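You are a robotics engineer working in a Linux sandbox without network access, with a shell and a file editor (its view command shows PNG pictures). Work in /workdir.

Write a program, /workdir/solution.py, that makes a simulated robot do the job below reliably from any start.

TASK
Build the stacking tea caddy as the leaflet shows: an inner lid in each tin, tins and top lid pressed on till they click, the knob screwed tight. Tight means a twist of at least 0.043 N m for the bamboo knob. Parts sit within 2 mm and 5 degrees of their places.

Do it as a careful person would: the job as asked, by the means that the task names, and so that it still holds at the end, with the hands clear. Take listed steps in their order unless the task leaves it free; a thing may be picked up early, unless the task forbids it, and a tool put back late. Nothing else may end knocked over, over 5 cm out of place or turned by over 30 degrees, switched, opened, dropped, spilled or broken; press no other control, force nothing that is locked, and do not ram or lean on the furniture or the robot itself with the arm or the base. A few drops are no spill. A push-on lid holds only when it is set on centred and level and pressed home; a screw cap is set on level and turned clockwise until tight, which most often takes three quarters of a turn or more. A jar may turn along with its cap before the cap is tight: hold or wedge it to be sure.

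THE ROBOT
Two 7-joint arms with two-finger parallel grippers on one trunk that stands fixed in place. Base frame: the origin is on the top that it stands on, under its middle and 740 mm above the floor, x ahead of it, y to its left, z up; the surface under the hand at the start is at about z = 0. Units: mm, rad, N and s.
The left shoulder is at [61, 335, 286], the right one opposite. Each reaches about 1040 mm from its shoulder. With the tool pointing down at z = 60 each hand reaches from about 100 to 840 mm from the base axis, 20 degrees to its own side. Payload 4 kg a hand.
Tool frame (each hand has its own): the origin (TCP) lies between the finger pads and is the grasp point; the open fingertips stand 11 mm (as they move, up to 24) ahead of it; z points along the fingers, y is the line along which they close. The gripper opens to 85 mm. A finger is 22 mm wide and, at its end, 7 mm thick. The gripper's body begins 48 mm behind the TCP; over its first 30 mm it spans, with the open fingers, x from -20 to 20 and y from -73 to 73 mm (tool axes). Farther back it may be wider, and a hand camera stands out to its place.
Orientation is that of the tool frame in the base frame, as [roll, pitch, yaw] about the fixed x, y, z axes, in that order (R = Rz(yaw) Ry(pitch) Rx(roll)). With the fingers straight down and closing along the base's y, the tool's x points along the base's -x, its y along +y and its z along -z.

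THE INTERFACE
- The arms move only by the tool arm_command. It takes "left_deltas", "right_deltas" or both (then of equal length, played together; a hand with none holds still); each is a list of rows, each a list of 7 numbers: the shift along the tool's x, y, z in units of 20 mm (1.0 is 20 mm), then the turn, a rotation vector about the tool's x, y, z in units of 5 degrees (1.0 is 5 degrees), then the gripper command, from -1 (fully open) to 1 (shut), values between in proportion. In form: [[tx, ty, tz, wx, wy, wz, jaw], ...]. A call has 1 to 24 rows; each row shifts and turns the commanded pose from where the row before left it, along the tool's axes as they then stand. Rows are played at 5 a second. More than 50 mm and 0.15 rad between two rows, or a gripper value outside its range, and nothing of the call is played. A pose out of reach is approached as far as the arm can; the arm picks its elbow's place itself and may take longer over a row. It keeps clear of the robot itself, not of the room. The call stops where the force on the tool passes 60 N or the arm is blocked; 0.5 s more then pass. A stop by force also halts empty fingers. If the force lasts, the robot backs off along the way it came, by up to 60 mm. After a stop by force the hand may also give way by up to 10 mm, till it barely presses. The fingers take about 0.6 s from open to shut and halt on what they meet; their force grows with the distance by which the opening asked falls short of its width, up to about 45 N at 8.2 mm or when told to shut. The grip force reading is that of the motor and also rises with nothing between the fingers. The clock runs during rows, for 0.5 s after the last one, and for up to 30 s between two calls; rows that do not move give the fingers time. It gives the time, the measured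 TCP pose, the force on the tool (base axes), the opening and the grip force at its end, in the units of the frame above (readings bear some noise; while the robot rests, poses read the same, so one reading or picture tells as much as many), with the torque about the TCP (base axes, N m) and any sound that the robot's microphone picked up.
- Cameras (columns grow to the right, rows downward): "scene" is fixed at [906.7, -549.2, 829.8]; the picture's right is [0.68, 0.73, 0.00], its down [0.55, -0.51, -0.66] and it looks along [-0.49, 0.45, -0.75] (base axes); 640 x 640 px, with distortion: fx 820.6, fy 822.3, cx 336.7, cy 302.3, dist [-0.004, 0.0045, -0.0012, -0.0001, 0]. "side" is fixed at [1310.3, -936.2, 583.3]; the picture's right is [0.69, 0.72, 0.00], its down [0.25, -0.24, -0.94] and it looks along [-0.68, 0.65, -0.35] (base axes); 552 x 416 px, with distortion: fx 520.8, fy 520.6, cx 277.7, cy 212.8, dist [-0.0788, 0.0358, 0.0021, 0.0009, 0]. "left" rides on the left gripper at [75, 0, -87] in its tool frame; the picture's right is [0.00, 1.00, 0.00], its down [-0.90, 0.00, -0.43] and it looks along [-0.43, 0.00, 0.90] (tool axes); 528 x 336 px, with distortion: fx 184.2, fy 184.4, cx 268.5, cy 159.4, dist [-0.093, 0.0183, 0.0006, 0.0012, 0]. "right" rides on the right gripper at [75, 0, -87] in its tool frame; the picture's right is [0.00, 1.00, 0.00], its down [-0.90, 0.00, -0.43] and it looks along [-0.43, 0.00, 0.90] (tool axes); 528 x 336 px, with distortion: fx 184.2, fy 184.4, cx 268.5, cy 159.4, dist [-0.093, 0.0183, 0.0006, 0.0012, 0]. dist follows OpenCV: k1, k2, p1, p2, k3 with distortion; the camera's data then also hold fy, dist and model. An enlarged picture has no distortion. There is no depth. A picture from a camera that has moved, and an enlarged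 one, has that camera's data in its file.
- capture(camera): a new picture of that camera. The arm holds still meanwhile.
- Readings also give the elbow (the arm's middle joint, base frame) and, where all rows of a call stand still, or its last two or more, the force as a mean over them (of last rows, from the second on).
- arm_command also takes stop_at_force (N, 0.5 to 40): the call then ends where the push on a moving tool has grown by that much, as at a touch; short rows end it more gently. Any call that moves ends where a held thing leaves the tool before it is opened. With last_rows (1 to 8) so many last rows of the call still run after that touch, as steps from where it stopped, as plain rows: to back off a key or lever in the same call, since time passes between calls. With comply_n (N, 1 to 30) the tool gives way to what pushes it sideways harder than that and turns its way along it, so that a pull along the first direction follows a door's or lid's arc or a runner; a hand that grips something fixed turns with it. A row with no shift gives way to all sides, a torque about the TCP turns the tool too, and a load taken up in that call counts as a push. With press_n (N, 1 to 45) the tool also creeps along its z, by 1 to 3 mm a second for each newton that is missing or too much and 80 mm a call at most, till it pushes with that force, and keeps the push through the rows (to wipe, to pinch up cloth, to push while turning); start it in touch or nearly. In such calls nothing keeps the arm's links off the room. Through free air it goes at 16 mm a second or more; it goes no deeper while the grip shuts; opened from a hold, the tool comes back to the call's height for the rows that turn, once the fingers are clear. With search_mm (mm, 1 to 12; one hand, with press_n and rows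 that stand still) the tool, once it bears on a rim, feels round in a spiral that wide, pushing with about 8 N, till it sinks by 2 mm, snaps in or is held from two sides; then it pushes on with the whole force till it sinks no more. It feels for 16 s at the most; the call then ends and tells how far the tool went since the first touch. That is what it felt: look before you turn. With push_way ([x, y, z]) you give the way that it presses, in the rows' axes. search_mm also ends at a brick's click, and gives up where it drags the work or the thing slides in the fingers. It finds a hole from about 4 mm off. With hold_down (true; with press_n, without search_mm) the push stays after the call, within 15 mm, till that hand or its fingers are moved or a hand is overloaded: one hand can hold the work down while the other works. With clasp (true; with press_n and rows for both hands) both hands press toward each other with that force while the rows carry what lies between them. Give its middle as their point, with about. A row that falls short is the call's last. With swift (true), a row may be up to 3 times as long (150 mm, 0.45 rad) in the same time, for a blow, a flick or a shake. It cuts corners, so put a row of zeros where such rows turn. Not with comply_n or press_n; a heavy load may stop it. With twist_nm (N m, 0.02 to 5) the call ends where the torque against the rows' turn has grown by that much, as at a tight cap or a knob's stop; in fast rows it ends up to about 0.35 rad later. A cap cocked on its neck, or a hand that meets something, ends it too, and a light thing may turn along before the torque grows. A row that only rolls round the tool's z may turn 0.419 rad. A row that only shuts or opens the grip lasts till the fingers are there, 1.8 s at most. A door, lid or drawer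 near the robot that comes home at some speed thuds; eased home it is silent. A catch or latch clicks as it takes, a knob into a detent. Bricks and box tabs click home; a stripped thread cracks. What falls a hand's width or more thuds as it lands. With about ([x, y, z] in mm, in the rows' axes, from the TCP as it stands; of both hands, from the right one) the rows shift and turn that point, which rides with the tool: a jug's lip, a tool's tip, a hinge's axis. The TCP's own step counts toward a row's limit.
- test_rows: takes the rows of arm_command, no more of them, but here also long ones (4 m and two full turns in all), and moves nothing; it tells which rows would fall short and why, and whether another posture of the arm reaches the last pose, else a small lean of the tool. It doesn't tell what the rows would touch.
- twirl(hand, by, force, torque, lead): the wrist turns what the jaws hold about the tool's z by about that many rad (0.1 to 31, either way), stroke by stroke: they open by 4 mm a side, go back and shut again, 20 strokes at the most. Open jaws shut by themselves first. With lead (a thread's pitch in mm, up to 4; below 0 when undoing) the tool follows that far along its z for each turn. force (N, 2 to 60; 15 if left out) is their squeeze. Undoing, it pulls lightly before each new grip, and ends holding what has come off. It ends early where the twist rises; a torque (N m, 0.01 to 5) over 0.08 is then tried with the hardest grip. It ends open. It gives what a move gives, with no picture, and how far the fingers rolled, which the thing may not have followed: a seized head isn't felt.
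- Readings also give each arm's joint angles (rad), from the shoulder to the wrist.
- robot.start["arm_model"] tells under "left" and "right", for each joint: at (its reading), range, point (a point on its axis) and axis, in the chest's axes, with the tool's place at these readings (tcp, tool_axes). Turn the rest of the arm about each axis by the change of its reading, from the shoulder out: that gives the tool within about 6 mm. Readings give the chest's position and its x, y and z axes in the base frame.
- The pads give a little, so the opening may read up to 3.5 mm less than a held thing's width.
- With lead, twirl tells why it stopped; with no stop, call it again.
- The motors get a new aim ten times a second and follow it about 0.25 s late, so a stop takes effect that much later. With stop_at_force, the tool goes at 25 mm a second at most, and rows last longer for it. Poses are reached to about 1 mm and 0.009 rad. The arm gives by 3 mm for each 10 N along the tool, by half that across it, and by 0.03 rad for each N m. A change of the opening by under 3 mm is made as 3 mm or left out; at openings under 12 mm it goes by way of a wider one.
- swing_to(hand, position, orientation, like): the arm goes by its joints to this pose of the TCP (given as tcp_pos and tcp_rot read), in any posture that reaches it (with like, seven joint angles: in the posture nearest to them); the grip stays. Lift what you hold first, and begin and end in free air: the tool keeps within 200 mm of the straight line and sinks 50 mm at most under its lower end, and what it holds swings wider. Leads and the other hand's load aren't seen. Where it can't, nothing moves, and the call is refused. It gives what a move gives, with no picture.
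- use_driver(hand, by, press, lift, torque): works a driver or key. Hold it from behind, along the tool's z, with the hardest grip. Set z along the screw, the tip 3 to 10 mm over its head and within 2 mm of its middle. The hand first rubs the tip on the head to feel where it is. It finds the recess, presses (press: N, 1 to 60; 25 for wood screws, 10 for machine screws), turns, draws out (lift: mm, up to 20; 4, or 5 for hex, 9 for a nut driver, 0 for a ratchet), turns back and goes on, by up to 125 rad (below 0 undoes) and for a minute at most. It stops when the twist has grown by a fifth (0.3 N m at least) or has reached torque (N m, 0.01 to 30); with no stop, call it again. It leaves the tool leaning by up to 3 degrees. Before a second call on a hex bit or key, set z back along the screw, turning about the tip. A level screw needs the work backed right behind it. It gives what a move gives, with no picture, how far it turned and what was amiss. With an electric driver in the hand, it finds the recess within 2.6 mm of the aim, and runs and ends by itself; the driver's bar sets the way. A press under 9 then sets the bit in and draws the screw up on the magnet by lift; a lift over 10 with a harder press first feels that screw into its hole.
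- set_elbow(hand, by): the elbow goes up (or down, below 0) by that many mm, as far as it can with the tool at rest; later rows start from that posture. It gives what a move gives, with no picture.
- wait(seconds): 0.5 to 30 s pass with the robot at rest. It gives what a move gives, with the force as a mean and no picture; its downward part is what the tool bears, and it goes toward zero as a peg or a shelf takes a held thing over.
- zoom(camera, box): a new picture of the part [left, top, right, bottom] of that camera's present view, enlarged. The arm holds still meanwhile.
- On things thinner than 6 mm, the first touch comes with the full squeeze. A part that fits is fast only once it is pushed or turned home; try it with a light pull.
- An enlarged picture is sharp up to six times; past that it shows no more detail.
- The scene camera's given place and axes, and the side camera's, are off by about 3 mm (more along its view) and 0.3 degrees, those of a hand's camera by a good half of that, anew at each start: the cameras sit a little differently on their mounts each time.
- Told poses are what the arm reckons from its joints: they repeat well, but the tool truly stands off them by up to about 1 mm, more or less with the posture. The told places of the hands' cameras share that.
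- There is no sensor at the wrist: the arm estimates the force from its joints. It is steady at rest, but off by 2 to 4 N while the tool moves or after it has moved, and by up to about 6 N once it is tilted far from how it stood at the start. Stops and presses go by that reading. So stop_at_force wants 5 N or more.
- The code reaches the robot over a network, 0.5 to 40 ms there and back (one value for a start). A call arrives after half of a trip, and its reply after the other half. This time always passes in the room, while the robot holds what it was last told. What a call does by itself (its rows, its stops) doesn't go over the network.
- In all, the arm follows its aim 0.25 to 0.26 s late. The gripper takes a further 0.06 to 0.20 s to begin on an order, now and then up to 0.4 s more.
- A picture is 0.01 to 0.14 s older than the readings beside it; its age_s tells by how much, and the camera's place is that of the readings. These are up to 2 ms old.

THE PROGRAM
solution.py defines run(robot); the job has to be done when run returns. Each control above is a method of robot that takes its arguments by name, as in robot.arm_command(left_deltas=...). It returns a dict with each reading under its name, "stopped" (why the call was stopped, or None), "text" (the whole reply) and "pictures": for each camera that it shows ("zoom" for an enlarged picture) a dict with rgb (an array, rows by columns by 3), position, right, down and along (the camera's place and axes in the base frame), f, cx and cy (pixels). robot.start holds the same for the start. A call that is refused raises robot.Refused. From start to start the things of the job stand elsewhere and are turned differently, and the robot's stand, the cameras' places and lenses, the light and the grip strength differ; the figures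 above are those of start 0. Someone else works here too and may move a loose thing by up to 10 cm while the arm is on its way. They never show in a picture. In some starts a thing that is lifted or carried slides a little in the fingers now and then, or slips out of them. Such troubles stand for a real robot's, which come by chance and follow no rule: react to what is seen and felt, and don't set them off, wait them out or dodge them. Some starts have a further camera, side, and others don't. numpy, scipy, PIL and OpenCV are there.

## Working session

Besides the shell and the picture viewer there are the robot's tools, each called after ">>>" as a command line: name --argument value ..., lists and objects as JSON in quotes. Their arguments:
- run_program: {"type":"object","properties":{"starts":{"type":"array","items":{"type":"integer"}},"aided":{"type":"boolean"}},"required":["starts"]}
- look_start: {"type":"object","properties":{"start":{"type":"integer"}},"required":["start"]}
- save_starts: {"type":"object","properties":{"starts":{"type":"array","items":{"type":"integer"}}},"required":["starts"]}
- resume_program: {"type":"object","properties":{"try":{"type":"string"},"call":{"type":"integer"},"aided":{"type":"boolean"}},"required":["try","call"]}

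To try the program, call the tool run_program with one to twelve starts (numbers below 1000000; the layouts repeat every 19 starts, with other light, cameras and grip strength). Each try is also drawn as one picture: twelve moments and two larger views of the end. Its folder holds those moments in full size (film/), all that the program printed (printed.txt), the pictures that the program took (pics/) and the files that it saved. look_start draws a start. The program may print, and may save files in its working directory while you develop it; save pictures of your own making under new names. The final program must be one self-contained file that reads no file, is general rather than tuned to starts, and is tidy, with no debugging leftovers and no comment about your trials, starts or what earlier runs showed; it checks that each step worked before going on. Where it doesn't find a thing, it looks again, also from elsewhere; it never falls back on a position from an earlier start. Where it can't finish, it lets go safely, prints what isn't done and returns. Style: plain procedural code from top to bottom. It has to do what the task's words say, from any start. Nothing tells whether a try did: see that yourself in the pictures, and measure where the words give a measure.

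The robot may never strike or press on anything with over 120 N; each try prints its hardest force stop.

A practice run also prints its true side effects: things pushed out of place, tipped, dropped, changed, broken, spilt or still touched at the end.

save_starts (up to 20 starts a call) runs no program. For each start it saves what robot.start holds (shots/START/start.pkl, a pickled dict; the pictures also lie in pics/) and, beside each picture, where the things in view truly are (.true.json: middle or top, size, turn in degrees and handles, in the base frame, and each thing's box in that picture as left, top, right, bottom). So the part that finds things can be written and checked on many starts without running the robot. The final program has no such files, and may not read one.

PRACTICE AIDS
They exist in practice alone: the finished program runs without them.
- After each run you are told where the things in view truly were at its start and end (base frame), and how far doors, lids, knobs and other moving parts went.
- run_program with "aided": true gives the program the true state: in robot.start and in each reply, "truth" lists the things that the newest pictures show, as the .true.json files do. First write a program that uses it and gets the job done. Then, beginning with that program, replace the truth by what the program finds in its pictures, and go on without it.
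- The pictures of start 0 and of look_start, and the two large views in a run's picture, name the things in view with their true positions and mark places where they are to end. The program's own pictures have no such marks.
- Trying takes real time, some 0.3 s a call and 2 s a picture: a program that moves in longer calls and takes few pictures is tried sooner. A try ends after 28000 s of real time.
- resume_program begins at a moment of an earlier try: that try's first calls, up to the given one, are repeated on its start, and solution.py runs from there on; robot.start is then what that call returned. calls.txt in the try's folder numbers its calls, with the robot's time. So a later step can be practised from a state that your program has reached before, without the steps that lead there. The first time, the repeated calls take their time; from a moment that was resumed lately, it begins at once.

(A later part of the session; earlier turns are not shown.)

```bash
cd /workdir && cat dev/e_task.py dev/z_debug.py mk.sh res.sh
```

```text
# ---------------------------------------------------------------- choosing a grasp

def hand_points(opening):
    """Points on the outside of a hand with its camera, in the tool's frame."""
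    half, tip = opening / 2, fingertip(opening)
    boxes = [((-11, 11), (half, half + 8), (-10, tip)), ((-14, 14), (half, half + 28), (-35, -10)),
             ((-20, 20), (0, 74), (-90, -35)), ((-55, 105), (0, 25), (-120, -82)), ((-45, 90), (0, 45), (-170, -135))]
    points = np.vstack([np.stack(np.meshgrid(*[np.linspace(*side, 3) for side in box]), -1).reshape(-1, 3)
                        for box in boxes])
    return np.vstack([points, points * [1, -1, 1]])


def clearance(hand, pose, opening, posts):
    """The least gap between the hand and upright posts (x, y, radius, height); below 0 if it dips to the table."""
    points = pose[0] + hand_points(opening) @ frame(*pose[1:]).T
    posts = np.array(posts + [(0, 0, 70, 900), (60, 330, 55, 900), (60, -330, 55, 900)])
    aside = np.linalg.norm(points[:, None, :2] - posts[:, :2], axis=2) - posts[:, 2]
    return min(np.maximum(aside, points[:, 2:] - posts[:, 3]).min(), 3 * (points[-len(points) // 5:, 2].min() - 8))


def posts_except(seen):
    """The loose parts other than this one, as posts."""
    return [(*middle(name, other)[:2], PARTS[name].radius, PARTS[name].height)
            for name, other in job['loose'] if other is not seen]


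def upright_pose(held, origin, heading):
    """The pose of the hand that stands the held part upright on the origin."""
    return carrying(held.origin, origin, heading, np.arctan2(held.axes[0, 2], -held.axes[2, 2]))


def placing_heading(hand, name, held, base):
    """The best heading at which to set the held part on the caddy, with its cost."""
    origin = np.r_[job['axis'][hand][:2], base]
    choices = [(np.inf, None)]
    for turn in np.radians([0, 30, -30, 60, -60, 90, -90]):
        position, heading, tilt = pose = upright_pose(held, origin, outward(hand, origin) + turn)
        if all(reaches(hand, position + rise * UP, heading, tilt) for rise in (0, 50)):
            gap = clearance(hand, pose, GRIPS[PARTS[name].shape].opening, posts_except(None))
            choices.append((4 * abs(turn) + 30 * abs(tilt) + 6 * max(0, 12 - gap), heading))
    return min(choices, key=lambda choice: choice[0])


def grasp_pose(name, seen, heading, tilt):
    """The pose of the hand round the part, and the part's pose in the tool's frame."""
    how, axes = GRIPS[PARTS[name].shape], frame(heading, tilt)
    position = seen.origin + seen.axes[:, 2] * how.level - axes[:, 2] * how.depth
    lowest = position[2] - fingertip(how.width) * np.cos(tilt) - 11 * abs(np.sin(tilt))
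    position = position + UP * max(0, how.floor - lowest)
    return (position, heading, tilt), relative(seen, position, axes)


def choose_grasp(name, seen, base, hands):
    """The hand, heading and tilt that reach the part, keep clear of its neighbours and can set it on upright."""
    axis, choices = seen.axes[:, 2], []
    for hand in hands:
        bearing = outward(hand, seen.origin)
        if axis[2] > 0.7:
            turns, tilts = np.radians(np.arange(-120, 121, 15)), np.radians([0, 10, 17, 24, 31, 38, -15, -25])
        else:
            turns = wrap(np.arctan2(axis[1], axis[0]) - bearing + np.array([0, np.pi]))
            tilts = np.radians([-25, -15, 25, 35, 45, 55])
        posts = posts_except(seen) + [(*job['axis'][hand][:2], 29, job['height']), (*job['axis'][hand][:2], 62, 22)]
        for tilt in tilts:
            for turn in turns:
                pose, held = grasp_pose(name, seen, bearing + turn, tilt)
                if held.axes[2, 2] < -0.2 and all(reaches(hand, pose[0] + rise * UP, *pose[1:]) for rise in (0, 110)):
                    gap = clearance(hand, pose, GRIPS[PARTS[name].shape].opening, posts)
                    cost = 4 * abs(turn) + 30 * abs(tilt) + 6 * max(0, 8 - gap) + 0.7 * max(0, 25 - gap)
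                    choices.append((cost + 6 * arms[hand]['parked'], hand, pose, held))
    choices = [(cost + placing_heading(hand, name, held, base)[0], hand, pose)
               for cost, hand, pose, held in sorted(choices, key=lambda choice: choice[0])[:12]]
    cost, hand, pose = min(choices, key=lambda choice: choice[0], default=(np.inf, None, None))
    if cost > 200:
        raise Trouble(f'no hand can get at the {name}')
    return hand, pose


# ---------------------------------------------------------------- stacking

def sits_right(hand, name, base, proud, seen):
    """Whether the part seen on top of the caddy is level and at its height; if so it gives the caddy's axis."""
    point = axis_point(name, seen)
    rise = point[2] - PARTS[name].height * 0.75 - base
    if seen.match < GOOD_MATCH or seen.axes[2, 2] < np.cos(0.06) or not -4 < rise < proud + 4:
        return False
    job['axis'][hand] = (point - depth_error(hand, point, UP, 0 if proud else rise)) * [1, 1, 0]
    return True


def check_stack(hand):
    """Look at the part that was put on last, and so measure the caddy's axis for this hand."""
    name, base, proud = job['last']
    looks = (look_at_stack(hand, name, base + proud / 2, turn) for turn in (0, 0.6, -0.6))
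    if not any(sits_right(hand, name, base, proud, seen) for seen in looks):
        raise Trouble(f'the {name} is no longer in its place')


def approach(name, base):
    """Bring the better hand over the part and measure it there; follow the part if it has been moved."""
    for _ in range(5):
        seen = find(name)
        hand, (position, heading, tilt) = choose_grasp(name, seen, base, SIDE)
        if arms[hand]['parked']:
            check_stack(hand)
        arms[hand]['opening'] = GRIPS[PARTS[name].shape].opening
        travel(hand, position + 75 * UP - 15 * frame(heading, tilt)[:, 2], heading, tilt)
        centre = middle(name, seen)
        forget(seen)
        close = recognise(zoom(hand, centre, PARTS[name].radius * 1.3 + 32), name, centre, 16)
        if close.match > GOOD_MATCH:
            job['loose'].insert(0, (name, close))
            if np.linalg.norm(middle(name, close) - centre) < 25:
                return hand, close
        else:
            others = len(job['loose'])
            spot(hand, capture(hand), name, 1, near=centre)
            job['loose'] = job['loose'][others:] + job['loose'][:others]
    raise Trouble(f'the {name} could not be found from close by')


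def take(hand, name, seen, heading, tilt):
    """Come down on the part and close the fingers. Gives how the part should lie in them."""
    how = GRIPS[PARTS[name].shape]
    position = grasp_pose(name, seen, heading, tilt)[0][0]
    arms[hand]['opening'] = how.opening
    travel(hand, position + 45 * (seen.axes[:, 2] if seen.axes[2, 2] > 0.7 else UP), heading, tilt)
    if feel(hand, position, step=8) and tool(hand)[0][2] > position[2] + 2:
        raise Trouble(f'the fingers met something on their way to the {name}')
    grip(hand, 0)
    if abs(width(hand) - how.width) > 4:
        raise Trouble(f'the fingers did not close on the {name}')
    held = relative(seen, *tool(hand))
    return held._replace(origin=held.origin * [1, 0, 1])


def pick(name, base):
    """Take the part off the table. Gives the hand and how the part should lie in it."""
    hand, seen = approach(name, base)
    _, pose = choose_grasp(name, seen, base, [hand])
    forget(seen)
    held = take(hand, name, seen, *pose[1:])
    arms[hand]['taken from'] = pose
    return hand, held


def retake(hand, name, seen):
    """Take up a part that leans on the caddy. Its high side comes up first: pulled straight, it would jam."""
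    low_side, lean = np.arctan2(seen.axes[1, 2], seen.axes[0, 2]), np.arccos(min(1, seen.axes[2, 2]))
    bearing = outward(hand, seen.origin)
    heading = bearing + wrap(2 * (low_side - bearing)) / 2
    way = -np.sign(np.cos(heading - low_side))
    held = take(hand, name, seen, heading, way * lean)
    edge = seen.origin + circle(np.cos(lean), -np.sin(lean), [low_side])[0] * PARTS[name].radius
    point = (edge - arms[hand]['position']) @ arms[hand]['axes']
    follow(hand, [carrying(point, edge + rise * UP, heading, way * (lean + 0.2)) for rise in (0, 25)], 4, 0.04)
    return held


def line_up(hand, name, held, base):
    """Hover with the part upright over the caddy, going by the camera. Gives how the part lies in the fingers."""
    hover = np.r_[job['axis'][hand][:2], job['height'] + 22]
    heading = placing_heading(hand, name, held, base)[1]
    for _ in range(3):
        travel(hand, *upright_pose(held, hover, heading), hanging=np.linalg.norm(held.origin))
        held = look_in_hand(hand, name, held)
        if abs(upright_pose(held, hover, heading)[2] - arms[hand]['tilt']) < 0.035:
            break
    return held


def lower_level(hand, held, seat):
    """Lower a part straight onto its seat until it rests. Gives how far above the seat it has stopped."""
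    goal = seat + 8 * UP - tool(hand)[1] @ (held.origin + 8 * held.axes[:, 2])
    settle(hand, goal + 12 * UP)
    feel(hand, goal - 5 * UP)
    return tool(hand)[0][2] - goal[2]


def lower_edge_first(hand, held, seat):
    """Dip one edge of an inner lid into the tin, slide it against the wall, and lay the lid level. Gives how far
    above the seat it has stopped."""
    goal, heading, tilt = upright_pose(held, seat, arms[hand]['heading'])
    lean, radius = 0.16 if tilt < 0.1 else -0.16, 24.4
    low_side = circle(-np.sign(lean), 0, [heading])[0]
    edge = held.origin + radius * low_side @ frame(heading, tilt)
    poses = [carrying(edge, seat + (radius + beyond) * low_side + rise * UP, heading, tilt + leaning)
             for beyond, rise, leaning in [(-2, 25, lean), (-2, 12, lean), (-2, 3, lean), (1.5, 3, lean),
                                           (1.5, 3, 0), (0, -0.5, 0)]]
    follow(hand, poses[:1])
    settle(hand, poses[1][0])
    follow(hand, poses[2:], 1.2, 0.025, stop_at_force=7)
    return tool(hand)[0][2] - goal[2]


def set_on(hand, name, held, base):
    """Bring the part onto the caddy and let go. If it lands on a rim, lift it and aim a little aside."""
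    how = GRIPS[PARTS[name].shape]
    lower = lower_edge_first if name == 'inner lid' else lower_level
    for aside in [np.zeros(3), *circle(1.1, 0, np.radians([0, 180, 60, 240, 120, 300])),
                  *circle(2.2, 0, np.radians(np.arange(0, 360, 40)))]:
        held = line_up(hand, name, held, base)
        if lower(hand, held, job['axis'][hand] + UP * (base + how.proud) + aside) < 2.5:
            grip(hand, how.opening)
            arms[hand]['taken from'] = None
            return
    raise Trouble(f'the {name} does not go on')


def press_home(hand, name, base, clicks):
    """Press on the part with the fingertips until that many joints have clicked, or it is felt to be down."""
    opening, level = GRIPS[PARTS[name].shape].press
    for turn in (0, 1.2, -1.2, 0.6):
        if job['clicks'] >= clicks:
            return
        follow(hand, [(arms[hand]['position'], outward(hand, job['axis'][hand]) + turn, 0)])
        if touch_top(hand, opening, base + level) < HOME and turn:
            job['clicks'] = clicks
        press(hand, clicks)
    if job['clicks'] < clicks:
        raise Trouble(f'the {name} does not click home')


def let_go(hand):
    """After a mishap: put back what the hand still holds, open the fingers and rise."""
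    arm = arms[hand]
    if arm['parked']:
        return
    taken_from, arm['taken from'] = arm['taken from'], None
    if taken_from and width(hand) > 6:
        travel(hand, taken_from[0] + 30 * UP, *taken_from[1:], hanging=50)
        feel(hand, taken_from[0] - 2 * UP)
    if arm['opening'] < width(hand) + 1:
        grip(hand, min(85, width(hand) + 13))
    move(hand, arm['position'] + 50 * UP)


def add_part(name, base, clicks):
    """One step of the leaflet. After each try the caddy is looked at; a leaning or lost part is taken again."""
    how = GRIPS[PARTS[name].shape]
    leaning = None
    for _ in range(8):
        try:
            hand, held = (hand, retake(hand, name, leaning)) if leaning else pick(name, base)
            set_on(hand, name, held, base)
        except Trouble as trouble:
            print(f'{name}: {trouble}')
            hand = min(SIDE, key=lambda side: arms[side]['parked'])
            let_go(hand)
        seen = look_at_stack(hand, name, base + how.proud)
        leaning = seen if seen.match > SURE_MATCH else None
        if leaning and sits_right(hand, name, base, how.proud, seen):
            break
        if not leaning:
            check_stack(hand)
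    else:
        raise Trouble(f'the {name} could not be put on')
    job['to fetch'].remove(name)
    job['height'] = max(job['height'], base + how.proud + PARTS[name].height)
    job['last'] = (name, base, how.proud)
    if how.press:
        press_home(hand, name, base, clicks)
        job['last'] = (name, base, 0)
        check_stack(hand)
    if abs(joints(hand)[4]) > 1:
        park(hand)


# ---------------------------------------------------------------- screwing

def holding_pose(hand, base):
    """A grip on the top lid from the hand's own side, with the camera below, that leaves room above the knob."""
    tilt = np.radians(-62)
    for heading in SIDE[hand] * np.radians([90, 75, 60, 45]):
        fingers = frame(heading, tilt)[:, 2]
        position = job['axis'][hand] + UP * (base + 15.5) - 12 * fingers
        if np.linalg.norm(position - 309 * fingers - shoulder(hand)) > 320:
            break
    return position, heading, tilt


def turn_knob(turner, heading, base):
    """Turn the knob clockwise in short strokes, until both wrists feel the twist with which the fingers slip."""
    how, holder = GRIPS['knob'], OTHER[turner]

    def twist():
        return (job['now'][turner + '_wrist_torque'][2] - job['now'][holder + '_wrist_torque'][2]) / 2

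    check_stack(turner)
    position = job['axis'][turner] + UP * (base + 13 + fingertip(how.width))
    arms[turner]['opening'] = how.width + 12
    follow(turner, [(arms[turner]['position'], heading + 0.35, 0)])
    if feel(turner, position + 13 * UP, step=8):
        raise Trouble('the turning hand met something')
    settle(turner, position)
    twists = [0] * 9
    for stroke in range(90):
        grip(turner, how.width - (4.5 if stroke < 62 else 9))
        if abs(width(turner) - how.width) > 3.5:
            raise Trouble('the fingers did not close on the knob')
        follow(turner, [(position - 2 * UP, heading - 0.25 - 0.05 * (2 * stroke % 5), 0)], turn=0.14, loaded=True)
        loaded = twist()
        grip(turner, how.width + 9)
        twists = twists[1:] + [loaded - twist()]
        if min(np.median(twists), twists[-1]) > TIGHT:
            return
        follow(turner, [(position, heading + 0.35, 0)], turn=0.14, loaded=True)
    raise Trouble('the knob did not come tight')


def screw_knob(lid_base, knob_base):
    """One hand holds the top lid while the other turns the knob; both let go whatever happens. Gives the holder."""
    holder = 'left' if job['axis']['left'][1] > 0 else 'right'
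    turner = OTHER[holder]
    check_stack(holder)
    position, heading, tilt = holding_pose(holder, lid_base)
    back = -55 * frame(heading, tilt)[:, 2]
    arms[holder]['opening'] = 85
    follow(holder, [(position + 2 * back + 55 * UP, heading, tilt), (position + back, heading, tilt)])
    try:
        if feel(holder, position, step=8):
            raise Trouble('the holding hand met something')
        grip(holder, 0)
        if abs(width(holder) - GRIPS['top'].width) > 4:
            raise Trouble('the fingers did not close on the top lid')
        arms[turner]['parked'] = False
        follow(turner, [gate(turner)])
        turn_knob(turner, heading, knob_base)
    finally:
        with suppress(Trouble):
            let_go(turner)
            park(turner)
        grip(holder, 85)
        follow(holder, [(position + back, heading, tilt), (position + 2 * back + 55 * UP, heading, tilt),
                        (position + 2 * back + 85 * UP, heading, 0)])
    return holder


def tighten(lid_base, knob_base, clicks):
    """Screw the knob on, then feel that it is down on the lid, and press shut any joint that has popped open."""
    for _ in range(3):
        try:
            hand = screw_knob(lid_base, knob_base)
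        except Trouble as trouble:
            print(f'knob: {trouble}')
            for hand in SIDE:
                park(hand)
            continue
        check_stack(hand)
        press_home(hand, 'top lid', lid_base, clicks)
        if touch_top(hand, 14, knob_base + PARTS['knob'].height) < 2:
            return
    raise Trouble('the knob could not be screwed tight')


# ---------------------------------------------------------------- the job

def prepare(robot):
    """Clear the view, find the parts, and calibrate both hand cameras on the foot."""
    job.update(robot=robot, now=robot.start, clicks=0, loose=[], axis={}, grey={}, cameras={},
               height=PARTS['foot'].height, last=('foot', 0, 0))
    job['to fetch'] = ['foot'] + [name for name, _ in STEPS]
    for hand in SIDE:
        arms[hand] = {'opening': 85, 'parked': False, 'mount error': np.zeros(3), 'taken from': None}
        adopt_pose(hand)
    for camera, picture in robot.start['pictures'].items():
        view = job['cameras'][camera] = as_view(picture, camera)
        if camera in arms:
            position, axes = tool(camera)
            view.update({key: view[key] @ axes for key in ('right', 'down', 'along')})
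            view['position'] = (view['position'] - position) @ axes
    survey(job['to fetch'])
    foot = find('foot')
    forget(foot)
    job['to fetch'].remove('foot')
    job['axis'] = {hand: foot.origin for hand in SIDE}
    for hand in SIDE:
        calibrate(hand)


def run(robot):
    to_do = [f'put on the {name}' for name, _ in STEPS] + ['screw the knob tight']
    try:
        prepare(robot)
        clicks = 0
        for name, base in STEPS:
            clicks += GRIPS[PARTS[name].shape].press is not None
            add_part(name, base, clicks)
            to_do.pop(0)
        tighten(STEPS[-2][1], STEPS[-1][1], clicks)
        print('The caddy is built.')
    except Trouble as trouble:
        print(f'Stopped: {trouble}. Not done: {", ".join(to_do)}.')
        for hand in SIDE:
            with suppress(Trouble):
                let_go(hand)
    for hand in SIDE:
        with suppress(Trouble):
            park(hand)


import time as _time, pickle as _pickle
np.set_printoptions(precision=1, suppress=True, linewidth=200)
_T = {'truth': []}
import builtins as _b
def _log(*a):
    with open('log.txt', 'a') as f: _b.print('[%d %.0f]' % (_T.get('n', 0), job['now']['clock']), *a, file=f)
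def print(*a):
    _log('PRINT', *a); _b.print('[%d]' % _T.get('n', 0), *[x.replace('; the commanded pose is now the measured one', '') if isinstance(x, str) else x for x in a])
def _nm(n): return 'foot' if 'foot' in n else 'knob' if 'knob' in n else n.replace('stacking ', '')
def _true(name, c):
    L = [t for t in _T['truth'] if _nm(t['name']) == name]
    if not L: return ''
    t = min(L, key=lambda t: np.linalg.norm(c - t['centre']))
    return 'err %s tilt %s' % (c - t['centre'], t['tilt'])
_call = call
def call(control, **a):
    if control == 'swing_to': _log('  swing', a['hand'], job['now'][a['hand'] + '_joint angles'])
    r = _call(control, **a); _T['n'] = _T.get('n', 0) + 1
    if control == 'capture': _log('capture', a['camera'])
    if 'truth' in r and control in ('zoom', 'capture'): _T['truth'] = r['truth']
    if 'truth' in r and control in ('zoom', 'capture'):
        odd = [(t['name'], int(t['centre'][2]), t['tilt']) for t in r['truth'] if t['tilt'] > 1 and t['name'] != 'leaflet']
        lids = sum(t['name'] == 'inner lid' for t in r['truth'])
        if odd != _T.get('odd', []): _log('  ODD', odd)
        _T['odd'] = odd; _T['lids'] = lids
    for l in r['text'].splitlines():
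        if l.startswith('heard') and l != 'heard: snap': print(l)
        if l.startswith('heard') or 'out of reach' in l or (l.startswith('stopped') and 'as much as' not in l): _log('  !!', l[:170])
    return r
def _ang(s): return round(float(np.degrees(np.arccos(np.clip(s.axes[2, 2], -1, 1)))), 1)
_recognise = recognise
def recognise(view, name, place, span):
    s = _recognise(view, name, place, span)
    if 'dist' not in view: _log('  see', name, 'm %.2f' % s.match, middle(name, s), 'tilt', _ang(s), _true(name, middle(name, s)))
    return s
_las = look_at_stack
def look_at_stack(hand, name, base, turn=0):
    s = _las(hand, name, base, turn)
    _log('  stack', hand, name, 'm %.2f' % s.match, axis_point(name, s) - UP * (PARTS[name].height * .75 + base), 'tilt', _ang(s), _true(name, middle(name, s)), 'J', joints(hand)[[2, 4, 5]])
    return s
_lih = look_in_hand
def look_in_hand(hand, name, held):
    s = _lih(hand, name, held); p, R = tool(hand)
    _log('  held', name, 'm %.2f' % s.match, 'moved', s.origin - held.origin, 'pitch', round(float(np.degrees(s.axes[0, 2] - held.axes[0, 2])), 1), 'w', width(hand), _true(name, p + R @ middle(name, s)))
    return s
_cg = choose_grasp
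def choose_grasp(name, seen, base, hands):
    h, p = _cg(name, seen, base, hands)
    if len(hands) == 1: _log('GRASP', name, h, p[0], 'turn %.0f tilt %.0f' % (np.degrees(p[1] - outward(h, p[0])), np.degrees(p[2])))
    return h, p
_feel = feel
def feel(hand, position, step=3):
    t = _feel(hand, position, step)
    if t or step == 3: _log('  feel', t, tool(hand)[0] - position, 'F', force(hand))
    return t
_press = press
def press(hand, clicks):
    n = _T['n']; t = _press(hand, clicks); _log('  press steps', _T['n'] - n - 2, 'clicks', job['clicks'], 'z', tool(hand)[0][2], 'w', width(hand)); return t
_cal = calibrate
def calibrate(hand):
    _cal(hand); _log('CAL', hand, job['axis'][hand], arms[hand]['mount error'])
_grip = grip
def grip(hand, opening):
    tw = lambda: (job['now'][hand + '_wrist_torque'][2] - job['now'][OTHER[hand] + '_wrist_torque'][2]) / 2
    b = tw(); _grip(hand, opening)
    if opening == 37: _T.setdefault('tw', []).append(int(round(100 * (b - tw()))))
def _save(tag):
    j = {k: v for k, v in job.items() if k not in ('robot', 'now')}
    j['cameras'] = {c: dict(v, rgb=np.zeros(v['rgb'].shape, np.uint8), edges={}) for c, v in job['cameras'].items()}
    j['loose'] = [(n, tuple(s)) for n, s in job['loose']]
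    import zlib
    open('state_%d_%s.bin' % (_T['n'], tag.replace(' ', '_')), 'wb').write(zlib.compress(_pickle.dumps((j, arms, {k: v for k, v in job['now'].items() if k != 'pictures'}, _T['n']))))
def _load(robot, blob):
    import zlib, base64
    j, a, now, _T['n'] = _pickle.loads(zlib.decompress(base64.b64decode(blob)))
    j['loose'] = [(n, Seen(*s)) for n, s in j['loose']]
    job.update(j, robot=robot, now=now); arms.update(a)
_ap = add_part
def add_part(name, base, clicks):
    _save(name + str(base)); return _ap(name, base, clicks)
_sk = screw_knob
def screw_knob(*a):
    _save('screw'); return _sk(*a)
_run = run
def run(robot):
    t = _time.process_time()
    try: _run(robot)
    finally:
        _log('END twists', len(_T.get('tw', [])), *_T.get('tw', []), 'clicks', job['clicks'], 'cpu %.0f' % (_time.process_time() - t))
        print('strokes', len(_T.get('tw', [])), *_T.get('tw', [])[-10:], 'odd', _T.get('odd'), _T.get('lids'))
_tt = touch_top
def touch_top(hand, opening, level):
    r = _tt(hand, opening, level); _log('  TOUCH', opening, level, 'proud %.1f' % r); return r
_lef = lower_edge_first
def lower_edge_first(hand, held, seat):
    r = _lef(hand, held, seat); _log('  EDGE short %.1f' % r, 'F', force(hand), job['now']['stopped']); return r
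#!/bin/bash
cd /workdir/dev; cat a_head.py b_pics.py c_motion.py d_look.py e_task.py > main.py
if [ "$1" = final ]; then cp main.py ../solution.py; else cat main.py z_debug.py $1 > ../solution.py; fi
python3 -m pyflakes main.py 2>/dev/null; python3 -c "import ast;ast.parse(open('/workdir/solution.py').read())"; wc -l ../solution.py
#!/bin/bash
# res.sh statefile extra.py : solution.py that resumes from a saved state
cd /workdir; ./mk.sh $2 >/dev/null
echo "_BLOB='$(base64 -w0 $1)'" >> solution.py
```

>>> run_program --starts '[11,17,12,13,15,16]' --aided true

```text
start 11: the program ran to its end; ended at 858 s after 534 calls; force stops 0; side effects: none; picture: runs/045_start11/film.png
truly, at the start (base frame, mm): inner lid middle [339.0, -111.0, 8.0], turned -35.0 degrees; inner lid middle [201.0, -166.0, 8.0], turned -157.0 degrees; inner lid middle [605.0, -46.0, 8.0], turned -66.0 degrees; green stacking tin middle [623.0, 68.0, 29.0], turned 67.0 degrees; red stacking tin middle [498.0, -218.0, 29.0], turned -104.0 degrees; blue stacking tin middle [321.0, 46.0, 29.0], turned 80.0 degrees; top lid middle [737.0, -32.0, 17.0], turned -84.0 degrees; bamboo knob middle [630.0, -211.0, 13.0], turned -68.0 degrees; leaflet middle [580.0, 300.0, 133.0], turned 8.0 degrees; bamboo caddy foot middle [470.0, -50.0, 19.0], turned 0.0 degrees
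truly, at the end (base frame, mm): inner lid middle [469.0, -49.0, 177.0], turned -21.0 degrees; inner lid middle [469.0, -49.0, 129.0], turned -154.0 degrees; inner lid middle [470.0, -49.0, 81.0], turned -84.0 degrees; green stacking tin middle [469.0, -49.0, 51.0], turned 45.0 degrees; red stacking tin middle [469.0, -49.0, 99.0], turned -85.0 degrees; blue stacking tin middle [469.0, -49.0, 147.0], turned 84.0 degrees; top lid middle [469.0, -49.0, 183.0], turned -74.0 degrees; bamboo knob middle [469.0, -49.0, 202.0], turned -47.0 degrees
[531] The caddy is built.
[534] strokes 60 -2 -4 1 8 7 25 17 1 12 15 odd [] 3

start 17: the program ran to its end; ended at 826 s after 536 calls; force stops 0; side effects: none; picture: runs/045_start17/film.png
truly, at the start (base frame, mm): inner lid middle [436.0, -244.0, 8.0], turned 176.0 degrees; inner lid middle [350.0, -167.0, 8.0], turned -54.0 degrees; inner lid middle [614.0, -215.0, 8.0], turned 165.0 degrees; green stacking tin middle [646.0, -58.0, 29.0], turned 70.0 degrees; red stacking tin middle [448.0, 12.0, 29.0], turned 12.0 degrees; blue stacking tin middle [298.0, 47.0, 29.0], turned 158.0 degrees; top lid middle [855.0, -58.0, 17.0], turned 71.0 degrees; bamboo knob middle [535.0, 19.0, 13.0], turned -35.0 degrees; leaflet middle [509.0, 241.0, 133.0], turned -11.0 degrees; bamboo caddy foot middle [520.0, -100.0, 19.0], turned 0.0 degrees
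truly, at the end (base frame, mm): inner lid middle [518.0, -100.0, 177.0], turned -90.0 degrees; inner lid middle [519.0, -100.0, 129.0], turned -62.0 degrees; inner lid middle [519.0, -100.0, 81.0], turned 165.0 degrees; green stacking tin middle [519.0, -100.0, 51.0], turned 70.0 degrees; red stacking tin middle [519.0, -100.0, 99.0], turned -6.0 degrees; blue stacking tin middle [519.0, -100.0, 147.0], turned 128.0 degrees; top lid middle [519.0, -100.0, 183.0], turned 79.0 degrees; bamboo knob middle [519.0, -100.0, 202.0], turned -57.0 degrees
[157] heard: pop
[534] The caddy is built.
[536] strokes 58 2 2 0 -1 2 26 30 28 28 7 odd [] 3

start 12: the program ran to its end; ended at 805 s after 507 calls; force stops 0; side effects: none; picture: runs/045_start12/film.png
truly, at the start (base frame, mm): inner lid middle [362.0, 20.0, 8.0], turned 142.0 degrees; inner lid middle [266.0, -153.0, 8.0], turned 113.0 degrees; inner lid middle [615.0, 2.0, 8.0], turned -17.0 degrees; green stacking tin middle [607.0, 91.0, 29.0], turned 84.0 degrees; red stacking tin middle [310.0, 138.0, 29.0], turned -61.0 degrees; blue stacking tin middle [124.0, -58.0, 29.0], turned 31.0 degrees; top lid middle [672.0, -117.0, 17.0], turned -86.0 degrees; bamboo knob middle [585.0, -148.0, 13.0], turned -95.0 degrees; leaflet middle [411.0, 311.0, 133.0], turned -5.0 degrees; bamboo caddy foot middle [470.0, -50.0, 19.0], turned 0.0 degrees
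truly, at the end (base frame, mm): inner lid middle [470.0, -50.0, 129.0], turned 174.0 degrees; inner lid middle [469.0, -49.0, 81.0], turned 139.0 degrees; inner lid middle [469.0, -49.0, 177.0], turned -1.0 degrees; green stacking tin middle [469.0, -49.0, 51.0], turned 62.0 degrees; red stacking tin middle [469.0, -49.0, 99.0], turned -67.0 degrees; blue stacking tin middle [469.0, -49.0, 147.0], turned 8.0 degrees; top lid middle [469.0, -49.0, 183.0], turned -72.0 degrees; bamboo knob middle [469.0, -49.0, 202.0], turned -80.0 degrees; leaflet middle [411.0, 311.0, 133.0], turned -5.0 degrees
[85] heard: thud
[85] inner lid: stopped in row 7 (left hand): the held thing left the tool
[505] The caddy is built.
[507] strokes 57 1 -4 9 2 2 2 9 15 18 12 odd [] 3

start 13: the program ran to its end; ended at 480 s after 306 calls; force stops 0; side effects: none; picture: runs/045_start13/film.png
truly, at the start (base frame, mm): inner lid middle [334.0, -119.0, 8.0], turned 109.0 degrees; inner lid middle [199.0, 7.0, 8.0], turned 113.0 degrees; inner lid middle [618.0, 34.0, 8.0], turned -169.0 degrees; green stacking tin middle [713.0, 5.0, 29.0], turned 161.0 degrees; red stacking tin middle [366.0, 74.0, 29.0], turned -136.0 degrees; blue stacking tin middle [277.0, 96.0, 29.0], turned 173.0 degrees; top lid middle [470.0, 108.0, 17.0], turned -86.0 degrees; bamboo knob middle [584.0, -119.0, 13.0], turned 174.0 degrees; leaflet middle [551.0, 294.0, 133.0], turned 6.0 degrees; bamboo caddy foot middle [470.0, -50.0, 19.0], turned 0.0 degrees
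truly, at the end (base frame, mm): inner lid middle [470.0, -51.0, 81.0], turned 141.0 degrees; inner lid middle [199.0, 7.0, 8.0], turned 113.0 degrees; inner lid middle [470.0, -50.0, 129.0], turned -165.0 degrees; green stacking tin middle [470.0, -50.0, 51.0], turned 135.0 degrees; red stacking tin middle [470.0, -50.0, 99.0], turned -140.0 degrees; blue stacking tin middle [142.0, -325.0, 28.0], turned 12.0 degrees; top lid middle [470.0, 108.0, 17.0], turned -86.0 degrees; bamboo knob middle [584.0, -119.0, 13.0], turned 174.0 degrees
[42] green tin: stopped in row 5 (right hand): the held thing left the tool
[185] heard: thud
[185] blue tin: stopped in row 9 (left hand): the held thing left the tool
[302] Stopped: the blue tin is no longer in its place. Not done: put on the blue tin, put on the inner lid, put on the top lid, put on the knob, screw the knob tight.
[306] strokes 0 odd [('blue stacking tin', 28, 90)] 3

start 15: the program ran to its end; ended at 794 s after 499 calls; force stops 0; side effects: none; picture: runs/045_start15/film.png
truly, at the start (base frame, mm): inner lid middle [346.0, -34.0, 8.0], turned 151.0 degrees; inner lid middle [254.0, -48.0, 8.0], turned 41.0 degrees; inner lid middle [604.0, -90.0, 8.0], turned 152.0 degrees; green stacking tin middle [533.0, -218.0, 29.0], turned 61.0 degrees; red stacking tin middle [389.0, -191.0, 29.0], turned 64.0 degrees; blue stacking tin middle [168.0, -166.0, 29.0], turned 179.0 degrees; top lid middle [417.0, 67.0, 17.0], turned 120.0 degrees; bamboo knob middle [662.0, -220.0, 13.0], turned 2.0 degrees; leaflet middle [433.0, 269.0, 133.0], turned -3.0 degrees; bamboo caddy foot middle [470.0, -50.0, 19.0], turned 0.0 degrees
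truly, at the end (base frame, mm): inner lid middle [471.0, -51.0, 177.0], turned 177.0 degrees; inner lid middle [471.0, -51.0, 129.0], turned 21.0 degrees; inner lid middle [470.0, -52.0, 81.0], turned 162.0 degrees; green stacking tin middle [470.0, -51.0, 51.0], turned 83.0 degrees; red stacking tin middle [470.0, -51.0, 99.0], turned 77.0 degrees; blue stacking tin middle [470.0, -51.0, 147.0], turned -145.0 degrees; top lid middle [470.0, -51.0, 183.0], turned 99.0 degrees; bamboo knob middle [470.0, -51.0, 202.0], turned 26.0 degrees; leaflet middle [433.0, 269.0, 133.0], turned -3.0 degrees
[497] The caddy is built.
[499] strokes 60 0 1 8 18 32 4 6 22 7 37 odd [] 3

start 16: the program ran to its end; ended at 785 s after 500 calls; force stops 0; side effects: none; picture: runs/045_start16/film.png
truly, at the start (base frame, mm): inner lid middle [413.0, -79.0, 8.0], turned 68.0 degrees; inner lid middle [619.0, -29.0, 8.0], turned 63.0 degrees; inner lid middle [407.0, 210.0, 8.0], turned -35.0 degrees; green stacking tin middle [196.0, 213.0, 29.0], turned -156.0 degrees; red stacking tin middle [591.0, 162.0, 29.0], turned 31.0 degrees; blue stacking tin middle [773.0, 109.0, 29.0], turned 25.0 degrees; top lid middle [297.0, -54.0, 17.0], turned -14.0 degrees; bamboo knob middle [248.0, 40.0, 13.0], turned -86.0 degrees; leaflet middle [511.0, -240.0, 133.0], turned 176.0 degrees; bamboo caddy foot middle [430.0, 50.0, 19.0], turned -180.0 degrees
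truly, at the end (base frame, mm): inner lid middle [429.0, 50.0, 177.0], turned 75.0 degrees; inner lid middle [429.0, 50.0, 81.0], turned 74.0 degrees; inner lid middle [429.0, 51.0, 129.0], turned -52.0 degrees; green stacking tin middle [429.0, 50.0, 51.0], turned 176.0 degrees; red stacking tin middle [429.0, 50.0, 99.0], turned 13.0 degrees; blue stacking tin middle [429.0, 50.0, 147.0], turned 6.0 degrees; top lid middle [429.0, 50.0, 183.0], turned 8.0 degrees; bamboo knob middle [429.0, 50.0, 202.0], turned -65.0 degrees
[498] The caddy is built.
[500] strokes 58 1 -2 -6 -1 2 9 14 19 12 21 odd [] 3
```

```bash
cd /workdir && grep -n "" runs/045_start13/log.txt | sed -n '1,200p' | cut -c1-210 | tail -130
```

```text
1:[5 16] capture scene
2:[6 16]   see foot m 0.52 [461.6 -46.6  15.5] tilt 0.0 
3:[7 16]   see green tin m 0.60 [706.    8.1  28.5] tilt 0.0 err [-7.   3.1 -0.5] tilt 0
4:[8 16]   see red tin m 0.59 [357.3  78.3  28.5] tilt 0.0 err [-8.7  4.3 -0.5] tilt 0
5:[9 16]   see blue tin m 0.47 [266.9 100.6  28.5] tilt 0.0 err [-10.1   4.6  -0.5] tilt 0
6:[10 16]   see top lid m 0.56 [461.1 112.   16.5] tilt 0.0 err [-8.9  4.  -0.5] tilt 0
7:[11 16]   see knob m 0.66 [ 576.5 -115.8   12.5] tilt 0.0 err [-7.5  3.2 -0.5] tilt 0
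8:[12 16]   see inner lid m 0.67 [ 325.1 -115.     8.2] tilt 0.0 err [-8.9  4.   0.2] tilt 0
9:[13 16]   see inner lid m 0.69 [610.2  37.2   8.2] tilt 0.0 err [-7.8  3.2  0.2] tilt 0
10:[14 16]   see inner lid m 0.67 [188.3  11.8   8.2] tilt 0.0 err [-10.7   4.8   0.2] tilt 0
11:[17 33] capture left
12:[19 37]   stack left foot m 0.56 [470.2 -49.5   0.5] tilt 0.7 err [ 0.3  0.6 -3. ] tilt 0 J [-0.9  0.8  1.2]
13:[22 43]   stack left foot m 0.50 [468.1 -50.1  -0.2] tilt 0.8 err [-2.  -0.1 -3.7] tilt 0 J [-0.3  0.2  1. ]
14:[24 47]   stack left foot m 0.53 [469.  -48.3   0.1] tilt 0.6 err [-1.   1.7 -3.3] tilt 0 J [-0.6  0.5  1. ]
15:[24 47] CAL left [469.2 -49.7   0. ] [1.  0.7 0.2]
16:[29 61] capture right
17:[31 64]   stack right foot m 0.48 [470.6 -50.6   4.6] tilt 0.6 err [ 0.6 -0.5  1.1] tilt 0 J [-0.4  0.4  0.9]
18:[34 71]   stack right foot m 0.49 [468.3 -48.7   5.2] tilt 0.4 err [-1.7  1.3  1.7] tilt 0 J [-1.1  1.   1.2]
19:[36 75]   stack right foot m 0.47 [470.3 -48.9   4.6] tilt 0.8 err [0.1 1.1 1.1] tilt 0 J [-0.8  0.7  1. ]
20:[36 75] CAL right [469.4 -49.8   0. ] [-1.4  0.4  4.8]
21:[38 78]   see green tin m 0.55 [712.4   5.3  28.5] tilt 0.0 err [-0.6  0.3 -0.5] tilt 0
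22:[38 78] GRASP green tin right [711.4   4.8  41.9] turn 0 tilt 10
23:[42 86]   !! stopped in row 5 (right hand): the held thing left the tool; the commanded pose is now the measured one
24:[42 86] PRINT green tin: stopped in row 5 (right hand): the held thing left the tool; the commanded pose is now the measured one
25:[47 92]   stack right green tin m 0.15 [468.5 -49.7  -7.2] tilt 8.7 err [-244.9  -59.3   16.4] tilt 0 J [-0.8  0.6  1.1]
26:[49 93]   stack right foot m 0.46 [469.6 -49.5  -0. ] tilt 0.8 err [-0.5  0.5 -3.5] tilt 0 J [-0.8  0.7  1. ]
27:[52 100] capture scene
28:[53 100]   see green tin m 0.60 [704.8  10.6  28.5] tilt 0.0 err [-7.2  2.6 -0.5] tilt 0
29:[56 109]   stack left foot m 0.52 [469.1 -49.4  -0. ] tilt 0.7 err [-0.9  0.6 -3.5] tilt 0 J [-0.6  0.5  1. ]
30:[58 113]   see green tin m 0.61 [711.3   8.2  28.5] tilt 0.0 err [-0.7  0.2 -0.5] tilt 0
31:[58 113] GRASP green tin left [710.4   8.6  41.9] turn -0 tilt 10
32:[63 122]   held green tin m 0.54 moved [-1.   0.4  0. ] pitch -0.5 w 55.9 err [ 0.2 -0.1  0.7] tilt 0
33:[67 127]   feel True [0.8 0.  5.3] F [-0.7  0.4  3.6]
34:[70 130]   stack left green tin m 0.52 [469.4 -48.3  -1.1] tilt 0.3 err [-0.6  0.8 -0.6] tilt 0 J [-0.6  0.5  1.1]
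35:[75 137]   feel True [ 1.  -0.7  5.4] F [ 1.9 -0.1  3.7]
36:[75 137]   TOUCH 43 79 proud 1.4
37:[81 144]   !! heard: snap
38:[82 145]   !! stopped in row 6 (left hand): the held thing left the tool; the commanded pose is now the measured one
39:[84 148]   press steps 7 clicks 1 z 127.8 w 43.2
40:[87 150]   stack left green tin m 0.52 [469.3 -48.3  -0.1] tilt 0.3 err [-0.7  0.7 -0.6] tilt 0 J [-0.6  0.5  1.1]
41:[89 153]   see inner lid m 0.69 [ 334.  -118.9    8.2] tilt 0.0 err [-0.   0.1  0.2] tilt 0
42:[89 153] GRASP inner lid left [ 334.  -118.9   30. ] turn 0 tilt 0
43:[94 162]   held inner lid m 0.56 moved [-1.1  0.  -0. ] pitch 0.3 w 12.7 err [-1.5  0.7 -0.6] tilt 0
44:[99 171]   EDGE short 4.1 F [ 0.7 -1.4  1.8] stopped in row 22 (left hand): the force on the tool changed by as much as was asked; the commanded pose now lies on the row's line, as far along as the tool got
45:[101 173]   ODD [('inner lid', 111, 2)]
46:[101 173]   held inner lid m 0.54 moved [-0.1 -0.2  0. ] pitch 1.4 w 12.7 err [-0.7  0.4 -0. ] tilt 2
47:[106 181]   EDGE short 6.0 F [ 2.6 -1.8  1.4] stopped in row 15 (left hand): the force on the tool changed by as much as was asked; the commanded pose now lies on the row's line, as far along as the tool got
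48:[108 183]   ODD []
49:[108 183]   held inner lid m 0.54 moved [ 0.4  0.2 -0. ] pitch 0.3 w 12.7 err [-0.9  0.6 -0. ] tilt 1
50:[113 193]   EDGE short 3.4 F [-0.4  0.7  3.2] stopped in row 22 (left hand): the force on the tool changed by as much as was asked; the commanded pose now lies on the row's line, as far along as the tool got
51:[115 194]   ODD [('inner lid', 111, 3)]
52:[115 194]   held inner lid m 0.57 moved [-0.7 -0.2  0. ] pitch 2.2 w 12.7 err [-0.9  0.9 -0.3] tilt 3
53:[117 196]   ODD []
54:[117 196]   held inner lid m 0.64 moved [-0.4  0.3 -0. ] pitch 0.3 w 12.7 err [-0.8  0.3 -0.1] tilt 1
55:[122 206]   EDGE short 3.8 F [-1.5 -1.   3. ] stopped in row 22 (left hand): the force on the tool changed by as much as was asked; the commanded pose now lies on the row's line, as far along as the tool got
56:[124 207]   held inner lid m 0.64 moved [0.3 0.  0. ] pitch 0.6 w 12.7 err [-1.2  0.4 -0.2] tilt 1
57:[129 217]   EDGE short -0.2 F [-1.5 -0.5  2.8] None
58:[133 221]   stack left inner lid m 0.62 [468.3 -48.6  -1.2] tilt 0.7 err [-1.6  0.4 -1. ] tilt 0 J [-0.5  0.4  1.1]
59:[135 223]   see red tin m 0.61 [365.5  74.2  28.5] tilt 0.0 err [-0.5  0.2 -0.5] tilt 0
60:[135 223] GRASP red tin left [365.5  74.2  42. ] turn 15 tilt 0
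61:[140 232]   held red tin m 0.59 moved [-0.4  0.4 -0. ] pitch -0.2 w 56.7 err [-1.   0.5  0.4] tilt 0
62:[144 238]   feel True [ 0.2 -0.5  4.3] F [-1.7 -1.2  3.6]
63:[147 241]   stack left red tin m 0.54 [468.8 -48.8  -0.9] tilt 0.2 err [-1.3  1.2 -0.4] tilt 0 J [-0.6  0.4  1.2]
64:[152 247]   feel True [-0.1 -0.3  5.7] F [-1.2 -0.8  1.7]
65:[152 247]   TOUCH 43 127 proud 1.7
66:[158 254]   !! heard: snap
67:[160 257]   press steps 6 clicks 2 z 175.7 w 42.9
68:[163 260]   stack left red tin m 0.53 [468.4 -48.7  -0.1] tilt 0.2 err [-1.6  0.3 -0.6] tilt 0 J [-0.5  0.4  1.2]
69:[165 263]   see inner lid m 0.65 [617.3  34.4   8.2] tilt 0.0 err [-0.7  0.4  0.2] tilt 0
70:[165 263] GRASP inner lid left [617.3  34.4  30. ] turn 0 tilt 0
71:[170 272]   held inner lid m 0.55 moved [0.1 0.2 0. ] pitch 0.5 w 12.7 err [-1.1  0.2 -0.4] tilt 0
72:[175 282]   EDGE short 0.2 F [-1.2 -0.6  1.3] None
73:[179 286]   stack left inner lid m 0.61 [467.2 -48.   -0.8] tilt 0.6 err [-1.7  1.  -0.6] tilt 0 J [-0.5  0.4  1.2]
74:[181 289]   see blue tin m 0.59 [275.8  96.4  28.5] tilt 0.0 err [-1.2  0.4 -0.5] tilt 0
75:[181 289] GRASP blue tin left [275.8  96.4  42. ] turn 0 tilt 0
76:[185 297] PRINT heard: thud
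77:[185 297]   !! heard: thud
78:[185 297]   !! stopped in row 9 (left hand): the held thing left the tool; the commanded pose is now the measured one
79:[185 297] PRINT blue tin: stopped in row 9 (left hand): the held thing left the tool; the commanded pose is now the measured one
80:[190 303]   ODD [('blue stacking tin', 29, 90)]
81:[190 303]   stack left blue tin m 0.18 [470.3 -50.8  -1.2] tilt 5.3 err [116.3 -76.9 118.4] tilt 90 J [-0.6  0.4  1.4]
82:[192 305]   stack left inner lid m 0.62 [467.3 -47.9  -1. ] tilt 0.7 err [-1.7  1.2 -0.8] tilt 0 J [-0.5  0.4  1.3]
83:[195 312] capture scene
84:[196 312]   see blue tin m 0.50 [344.   31.3  28.5] tilt 90.0 err [-9.   4.3 -0.5] tilt 90
85:[199 321]   stack right inner lid m 0.63 [467.3 -48.8  -1.1] tilt 0.9 err [-1.6  0.3 -0.9] tilt 0 J [-0.8  0.5  1.2]
86:[201 326]   see blue tin m 0.46 [352.8  26.9  28.5] tilt 90.0 err [-0.2 -0.1 -0.5] tilt 90
87:[201 326] GRASP blue tin right [359.5  19.4  33.9] turn 82 tilt 25
88:[206 338]   ODD []
89:[206 338]   held blue tin m 0.56 moved [-0.3 -0.9  0. ] pitch 0.1 w 55.9 err [-0.7 -0.4 -0.1] tilt 0
90:[210 344]   feel True [ 0.4 -0.2  4.4] F [-2.2  2.   0.7]
91:[213 349]   stack right blue tin m 0.65 [468.  -48.5  -1.6] tilt 0.1 err [-1.   0.6 -1.1] tilt 0 J [-0.4  0.2  1.2]
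92:[218 356]   feel True [0.4 0.9 5. ] F [-0.6  0.6  0.6]
93:[218 356]   TOUCH 43 175 proud 1.0
94:[238 381]   press steps 18 clicks 2 z 223.5 w 42.9
95:[243 389]   feel True [0.3 0.7 9.7] F [0.1 0.8 0.5]
96:[243 389]   TOUCH 43 175 proud 5.7
97:[249 396]   !! stopped in row 3 (right hand): the held thing left the tool; the commanded pose is now the measured one
98:[260 411]   !! stopped in row 11 (right hand): the held thing left the tool; the commanded pose is now the measured one
99:[262 413]   press steps 17 clicks 2 z 227.7 w 43.2
100:[267 423]   feel True [ 0.1 -0.1  8.9] F [-1.5 -0.1  0.3]
101:[267 423]   TOUCH 43 175 proud 4.9
102:[276 435]   !! stopped in row 3 (right hand): the held thing left the tool; the commanded pose is now the measured one
103:[288 451]   press steps 19 clicks 2 z 226.5 w 43.9
104:[293 460]   feel False [0.3 0.1 0.1] F [ 0.1  1.3 -0.3]
105:[293 460]   TOUCH 43 175 proud -3.9
106:[295 462]   press steps 0 clicks 3 z 218.1 w 43.9
107:[298 465]   ODD [('blue stacking tin', 28, 90)]
108:[298 465]   stack right blue tin m 0.21 [470.2 -48.2  -4.3] tilt 5.5 err [327.3 275.8 114.2] tilt 90 J [-0.4  0.2  1.2]
109:[300 468]   stack right blue tin m 0.23 [470.4 -49.2  -4.6] tilt 4.7 err [327.6 274.9 114. ] tilt 90 J [-0.5  0.3  1.2]
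110:[302 471]   stack right blue tin m 0.23 [470.4 -52.1  -5.6] tilt 4.9 err [327.4 273.6 113. ] tilt 90 J [-0.2  0.1  1.2]
111:[302 471] PRINT Stopped: the blue tin is no longer in its place. Not done: put on the blue tin, put on the inner lid, put on the top lid, put on the knob, screw the knob tight.
112:[306 480] END twists 0 clicks 3 cpu 22
113:[306 480] PRINT strokes 0 odd [('blue stacking tin', 28, 90)] 3
```

View /workdir/runs/045_start13/film.png

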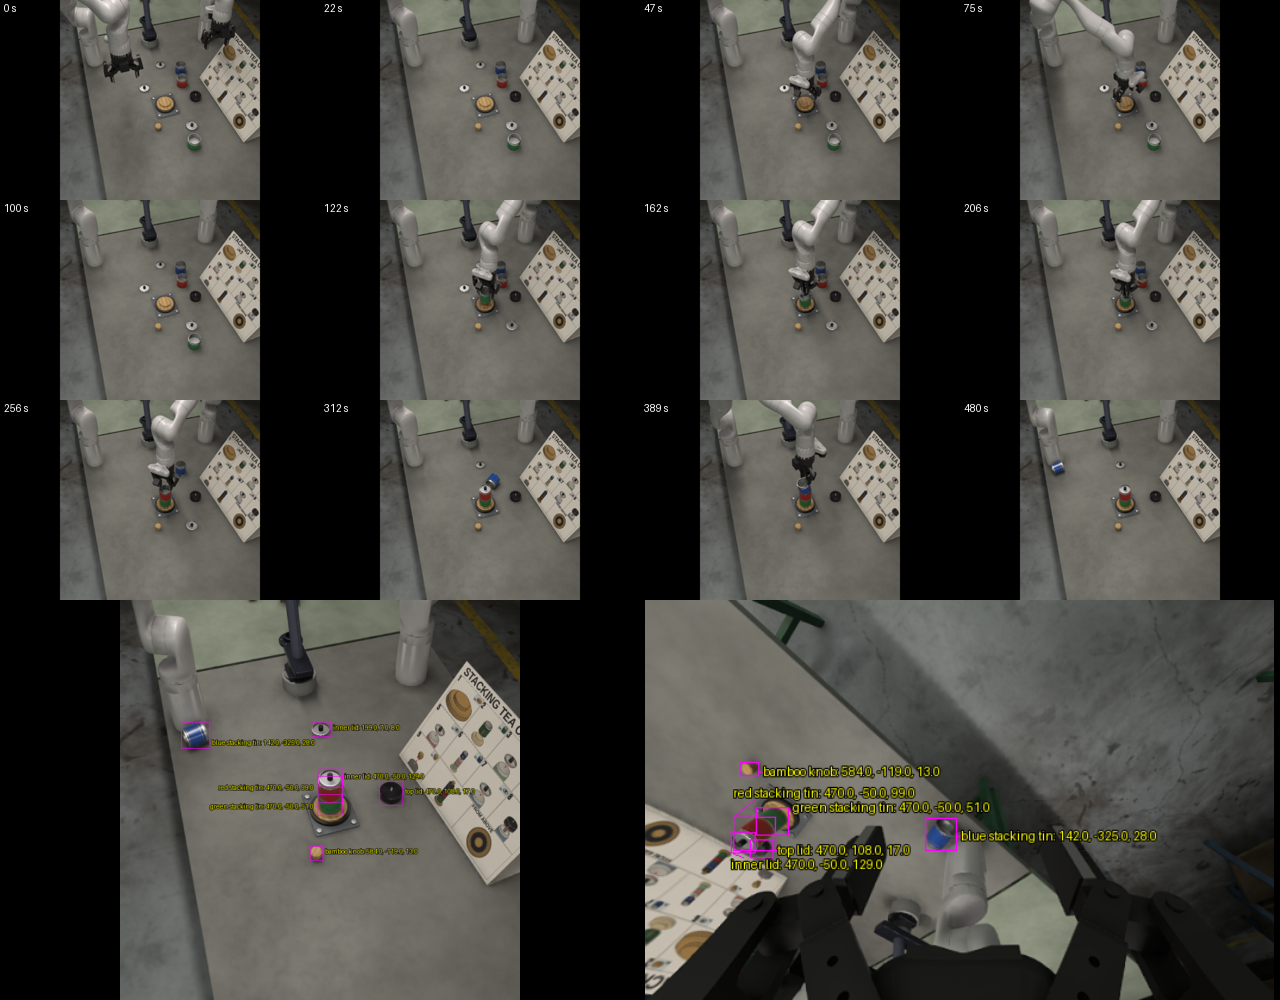

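```bash
cd /workdir && ls runs/045_start13 runs/045_start13/film | head -60; sed -n '205,262p' runs/045_start13/calls.txt | cut -c1-260
```

```text
runs/045_start13:
calls.txt
film
film.png
log.txt
pics
printed.txt
solution.py
state_133_red_tin70.bin
state_163_inner_lid121.bin
state_179_blue_tin118.bin
state_36_green_tin22.bin
state_87_inner_lid73.bin

runs/045_start13/film:
00_0s.png
01_22s.png
02_47s.png
03_75s.png
04_100s.png
05_122s.png
06_162s.png
07_206s.png
08_256s.png
09_312s.png
10_389s.png
11_480s.png
205 338.2 s arm_command
206 338.2 s zoom
207 339.5 s arm_command
208 340.6 s arm_command
209 341.7 s arm_command
210 343.8 s arm_command
211 344.9 s arm_command
212 349.2 s arm_command
213 349.2 s zoom
214 350.5 s arm_command
215 351.6 s arm_command
216 352.7 s arm_command
217 353.8 s arm_command
218 355.8 s arm_command
219 356.9 s arm_command
220 358.1 s arm_command
221 359.2 s arm_command
222 360.3 s arm_command
223 361.4 s arm_command
224 363.1 s arm_command
225 364.2 s arm_command
226 365.3 s arm_command
227 366.4 s arm_command
228 367.5 s arm_command
229 368.6 s arm_command
230 369.8 s arm_command
231 370.9 s arm_command
232 372.0 s arm_command
233 373.1 s arm_command
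234 374.2 s arm_command
235 375.4 s arm_command
236 376.5 s arm_command
237 379.8 s arm_command
238 380.9 s arm_command
239 383.9 s arm_command
240 385.0 s arm_command
241 386.1 s arm_command
242 387.2 s arm_command
243 388.9 s arm_command
244 390.0 s arm_command
245 391.1 s arm_command
246 392.2 s arm_command
247 393.3 s arm_command
248 395.0 s arm_command
249 396.5 s arm_command
250 398.1 s arm_command
251 399.2 s arm_command
252 400.3 s arm_command
253 401.4 s arm_command
254 402.6 s arm_command
255 403.7 s arm_command
256 404.8 s arm_command
257 405.9 s arm_command
258 407.1 s arm_command
259 408.2 s arm_command
260 410.7 s arm_command
261 411.8 s arm_command
262 412.9 s arm_command
```

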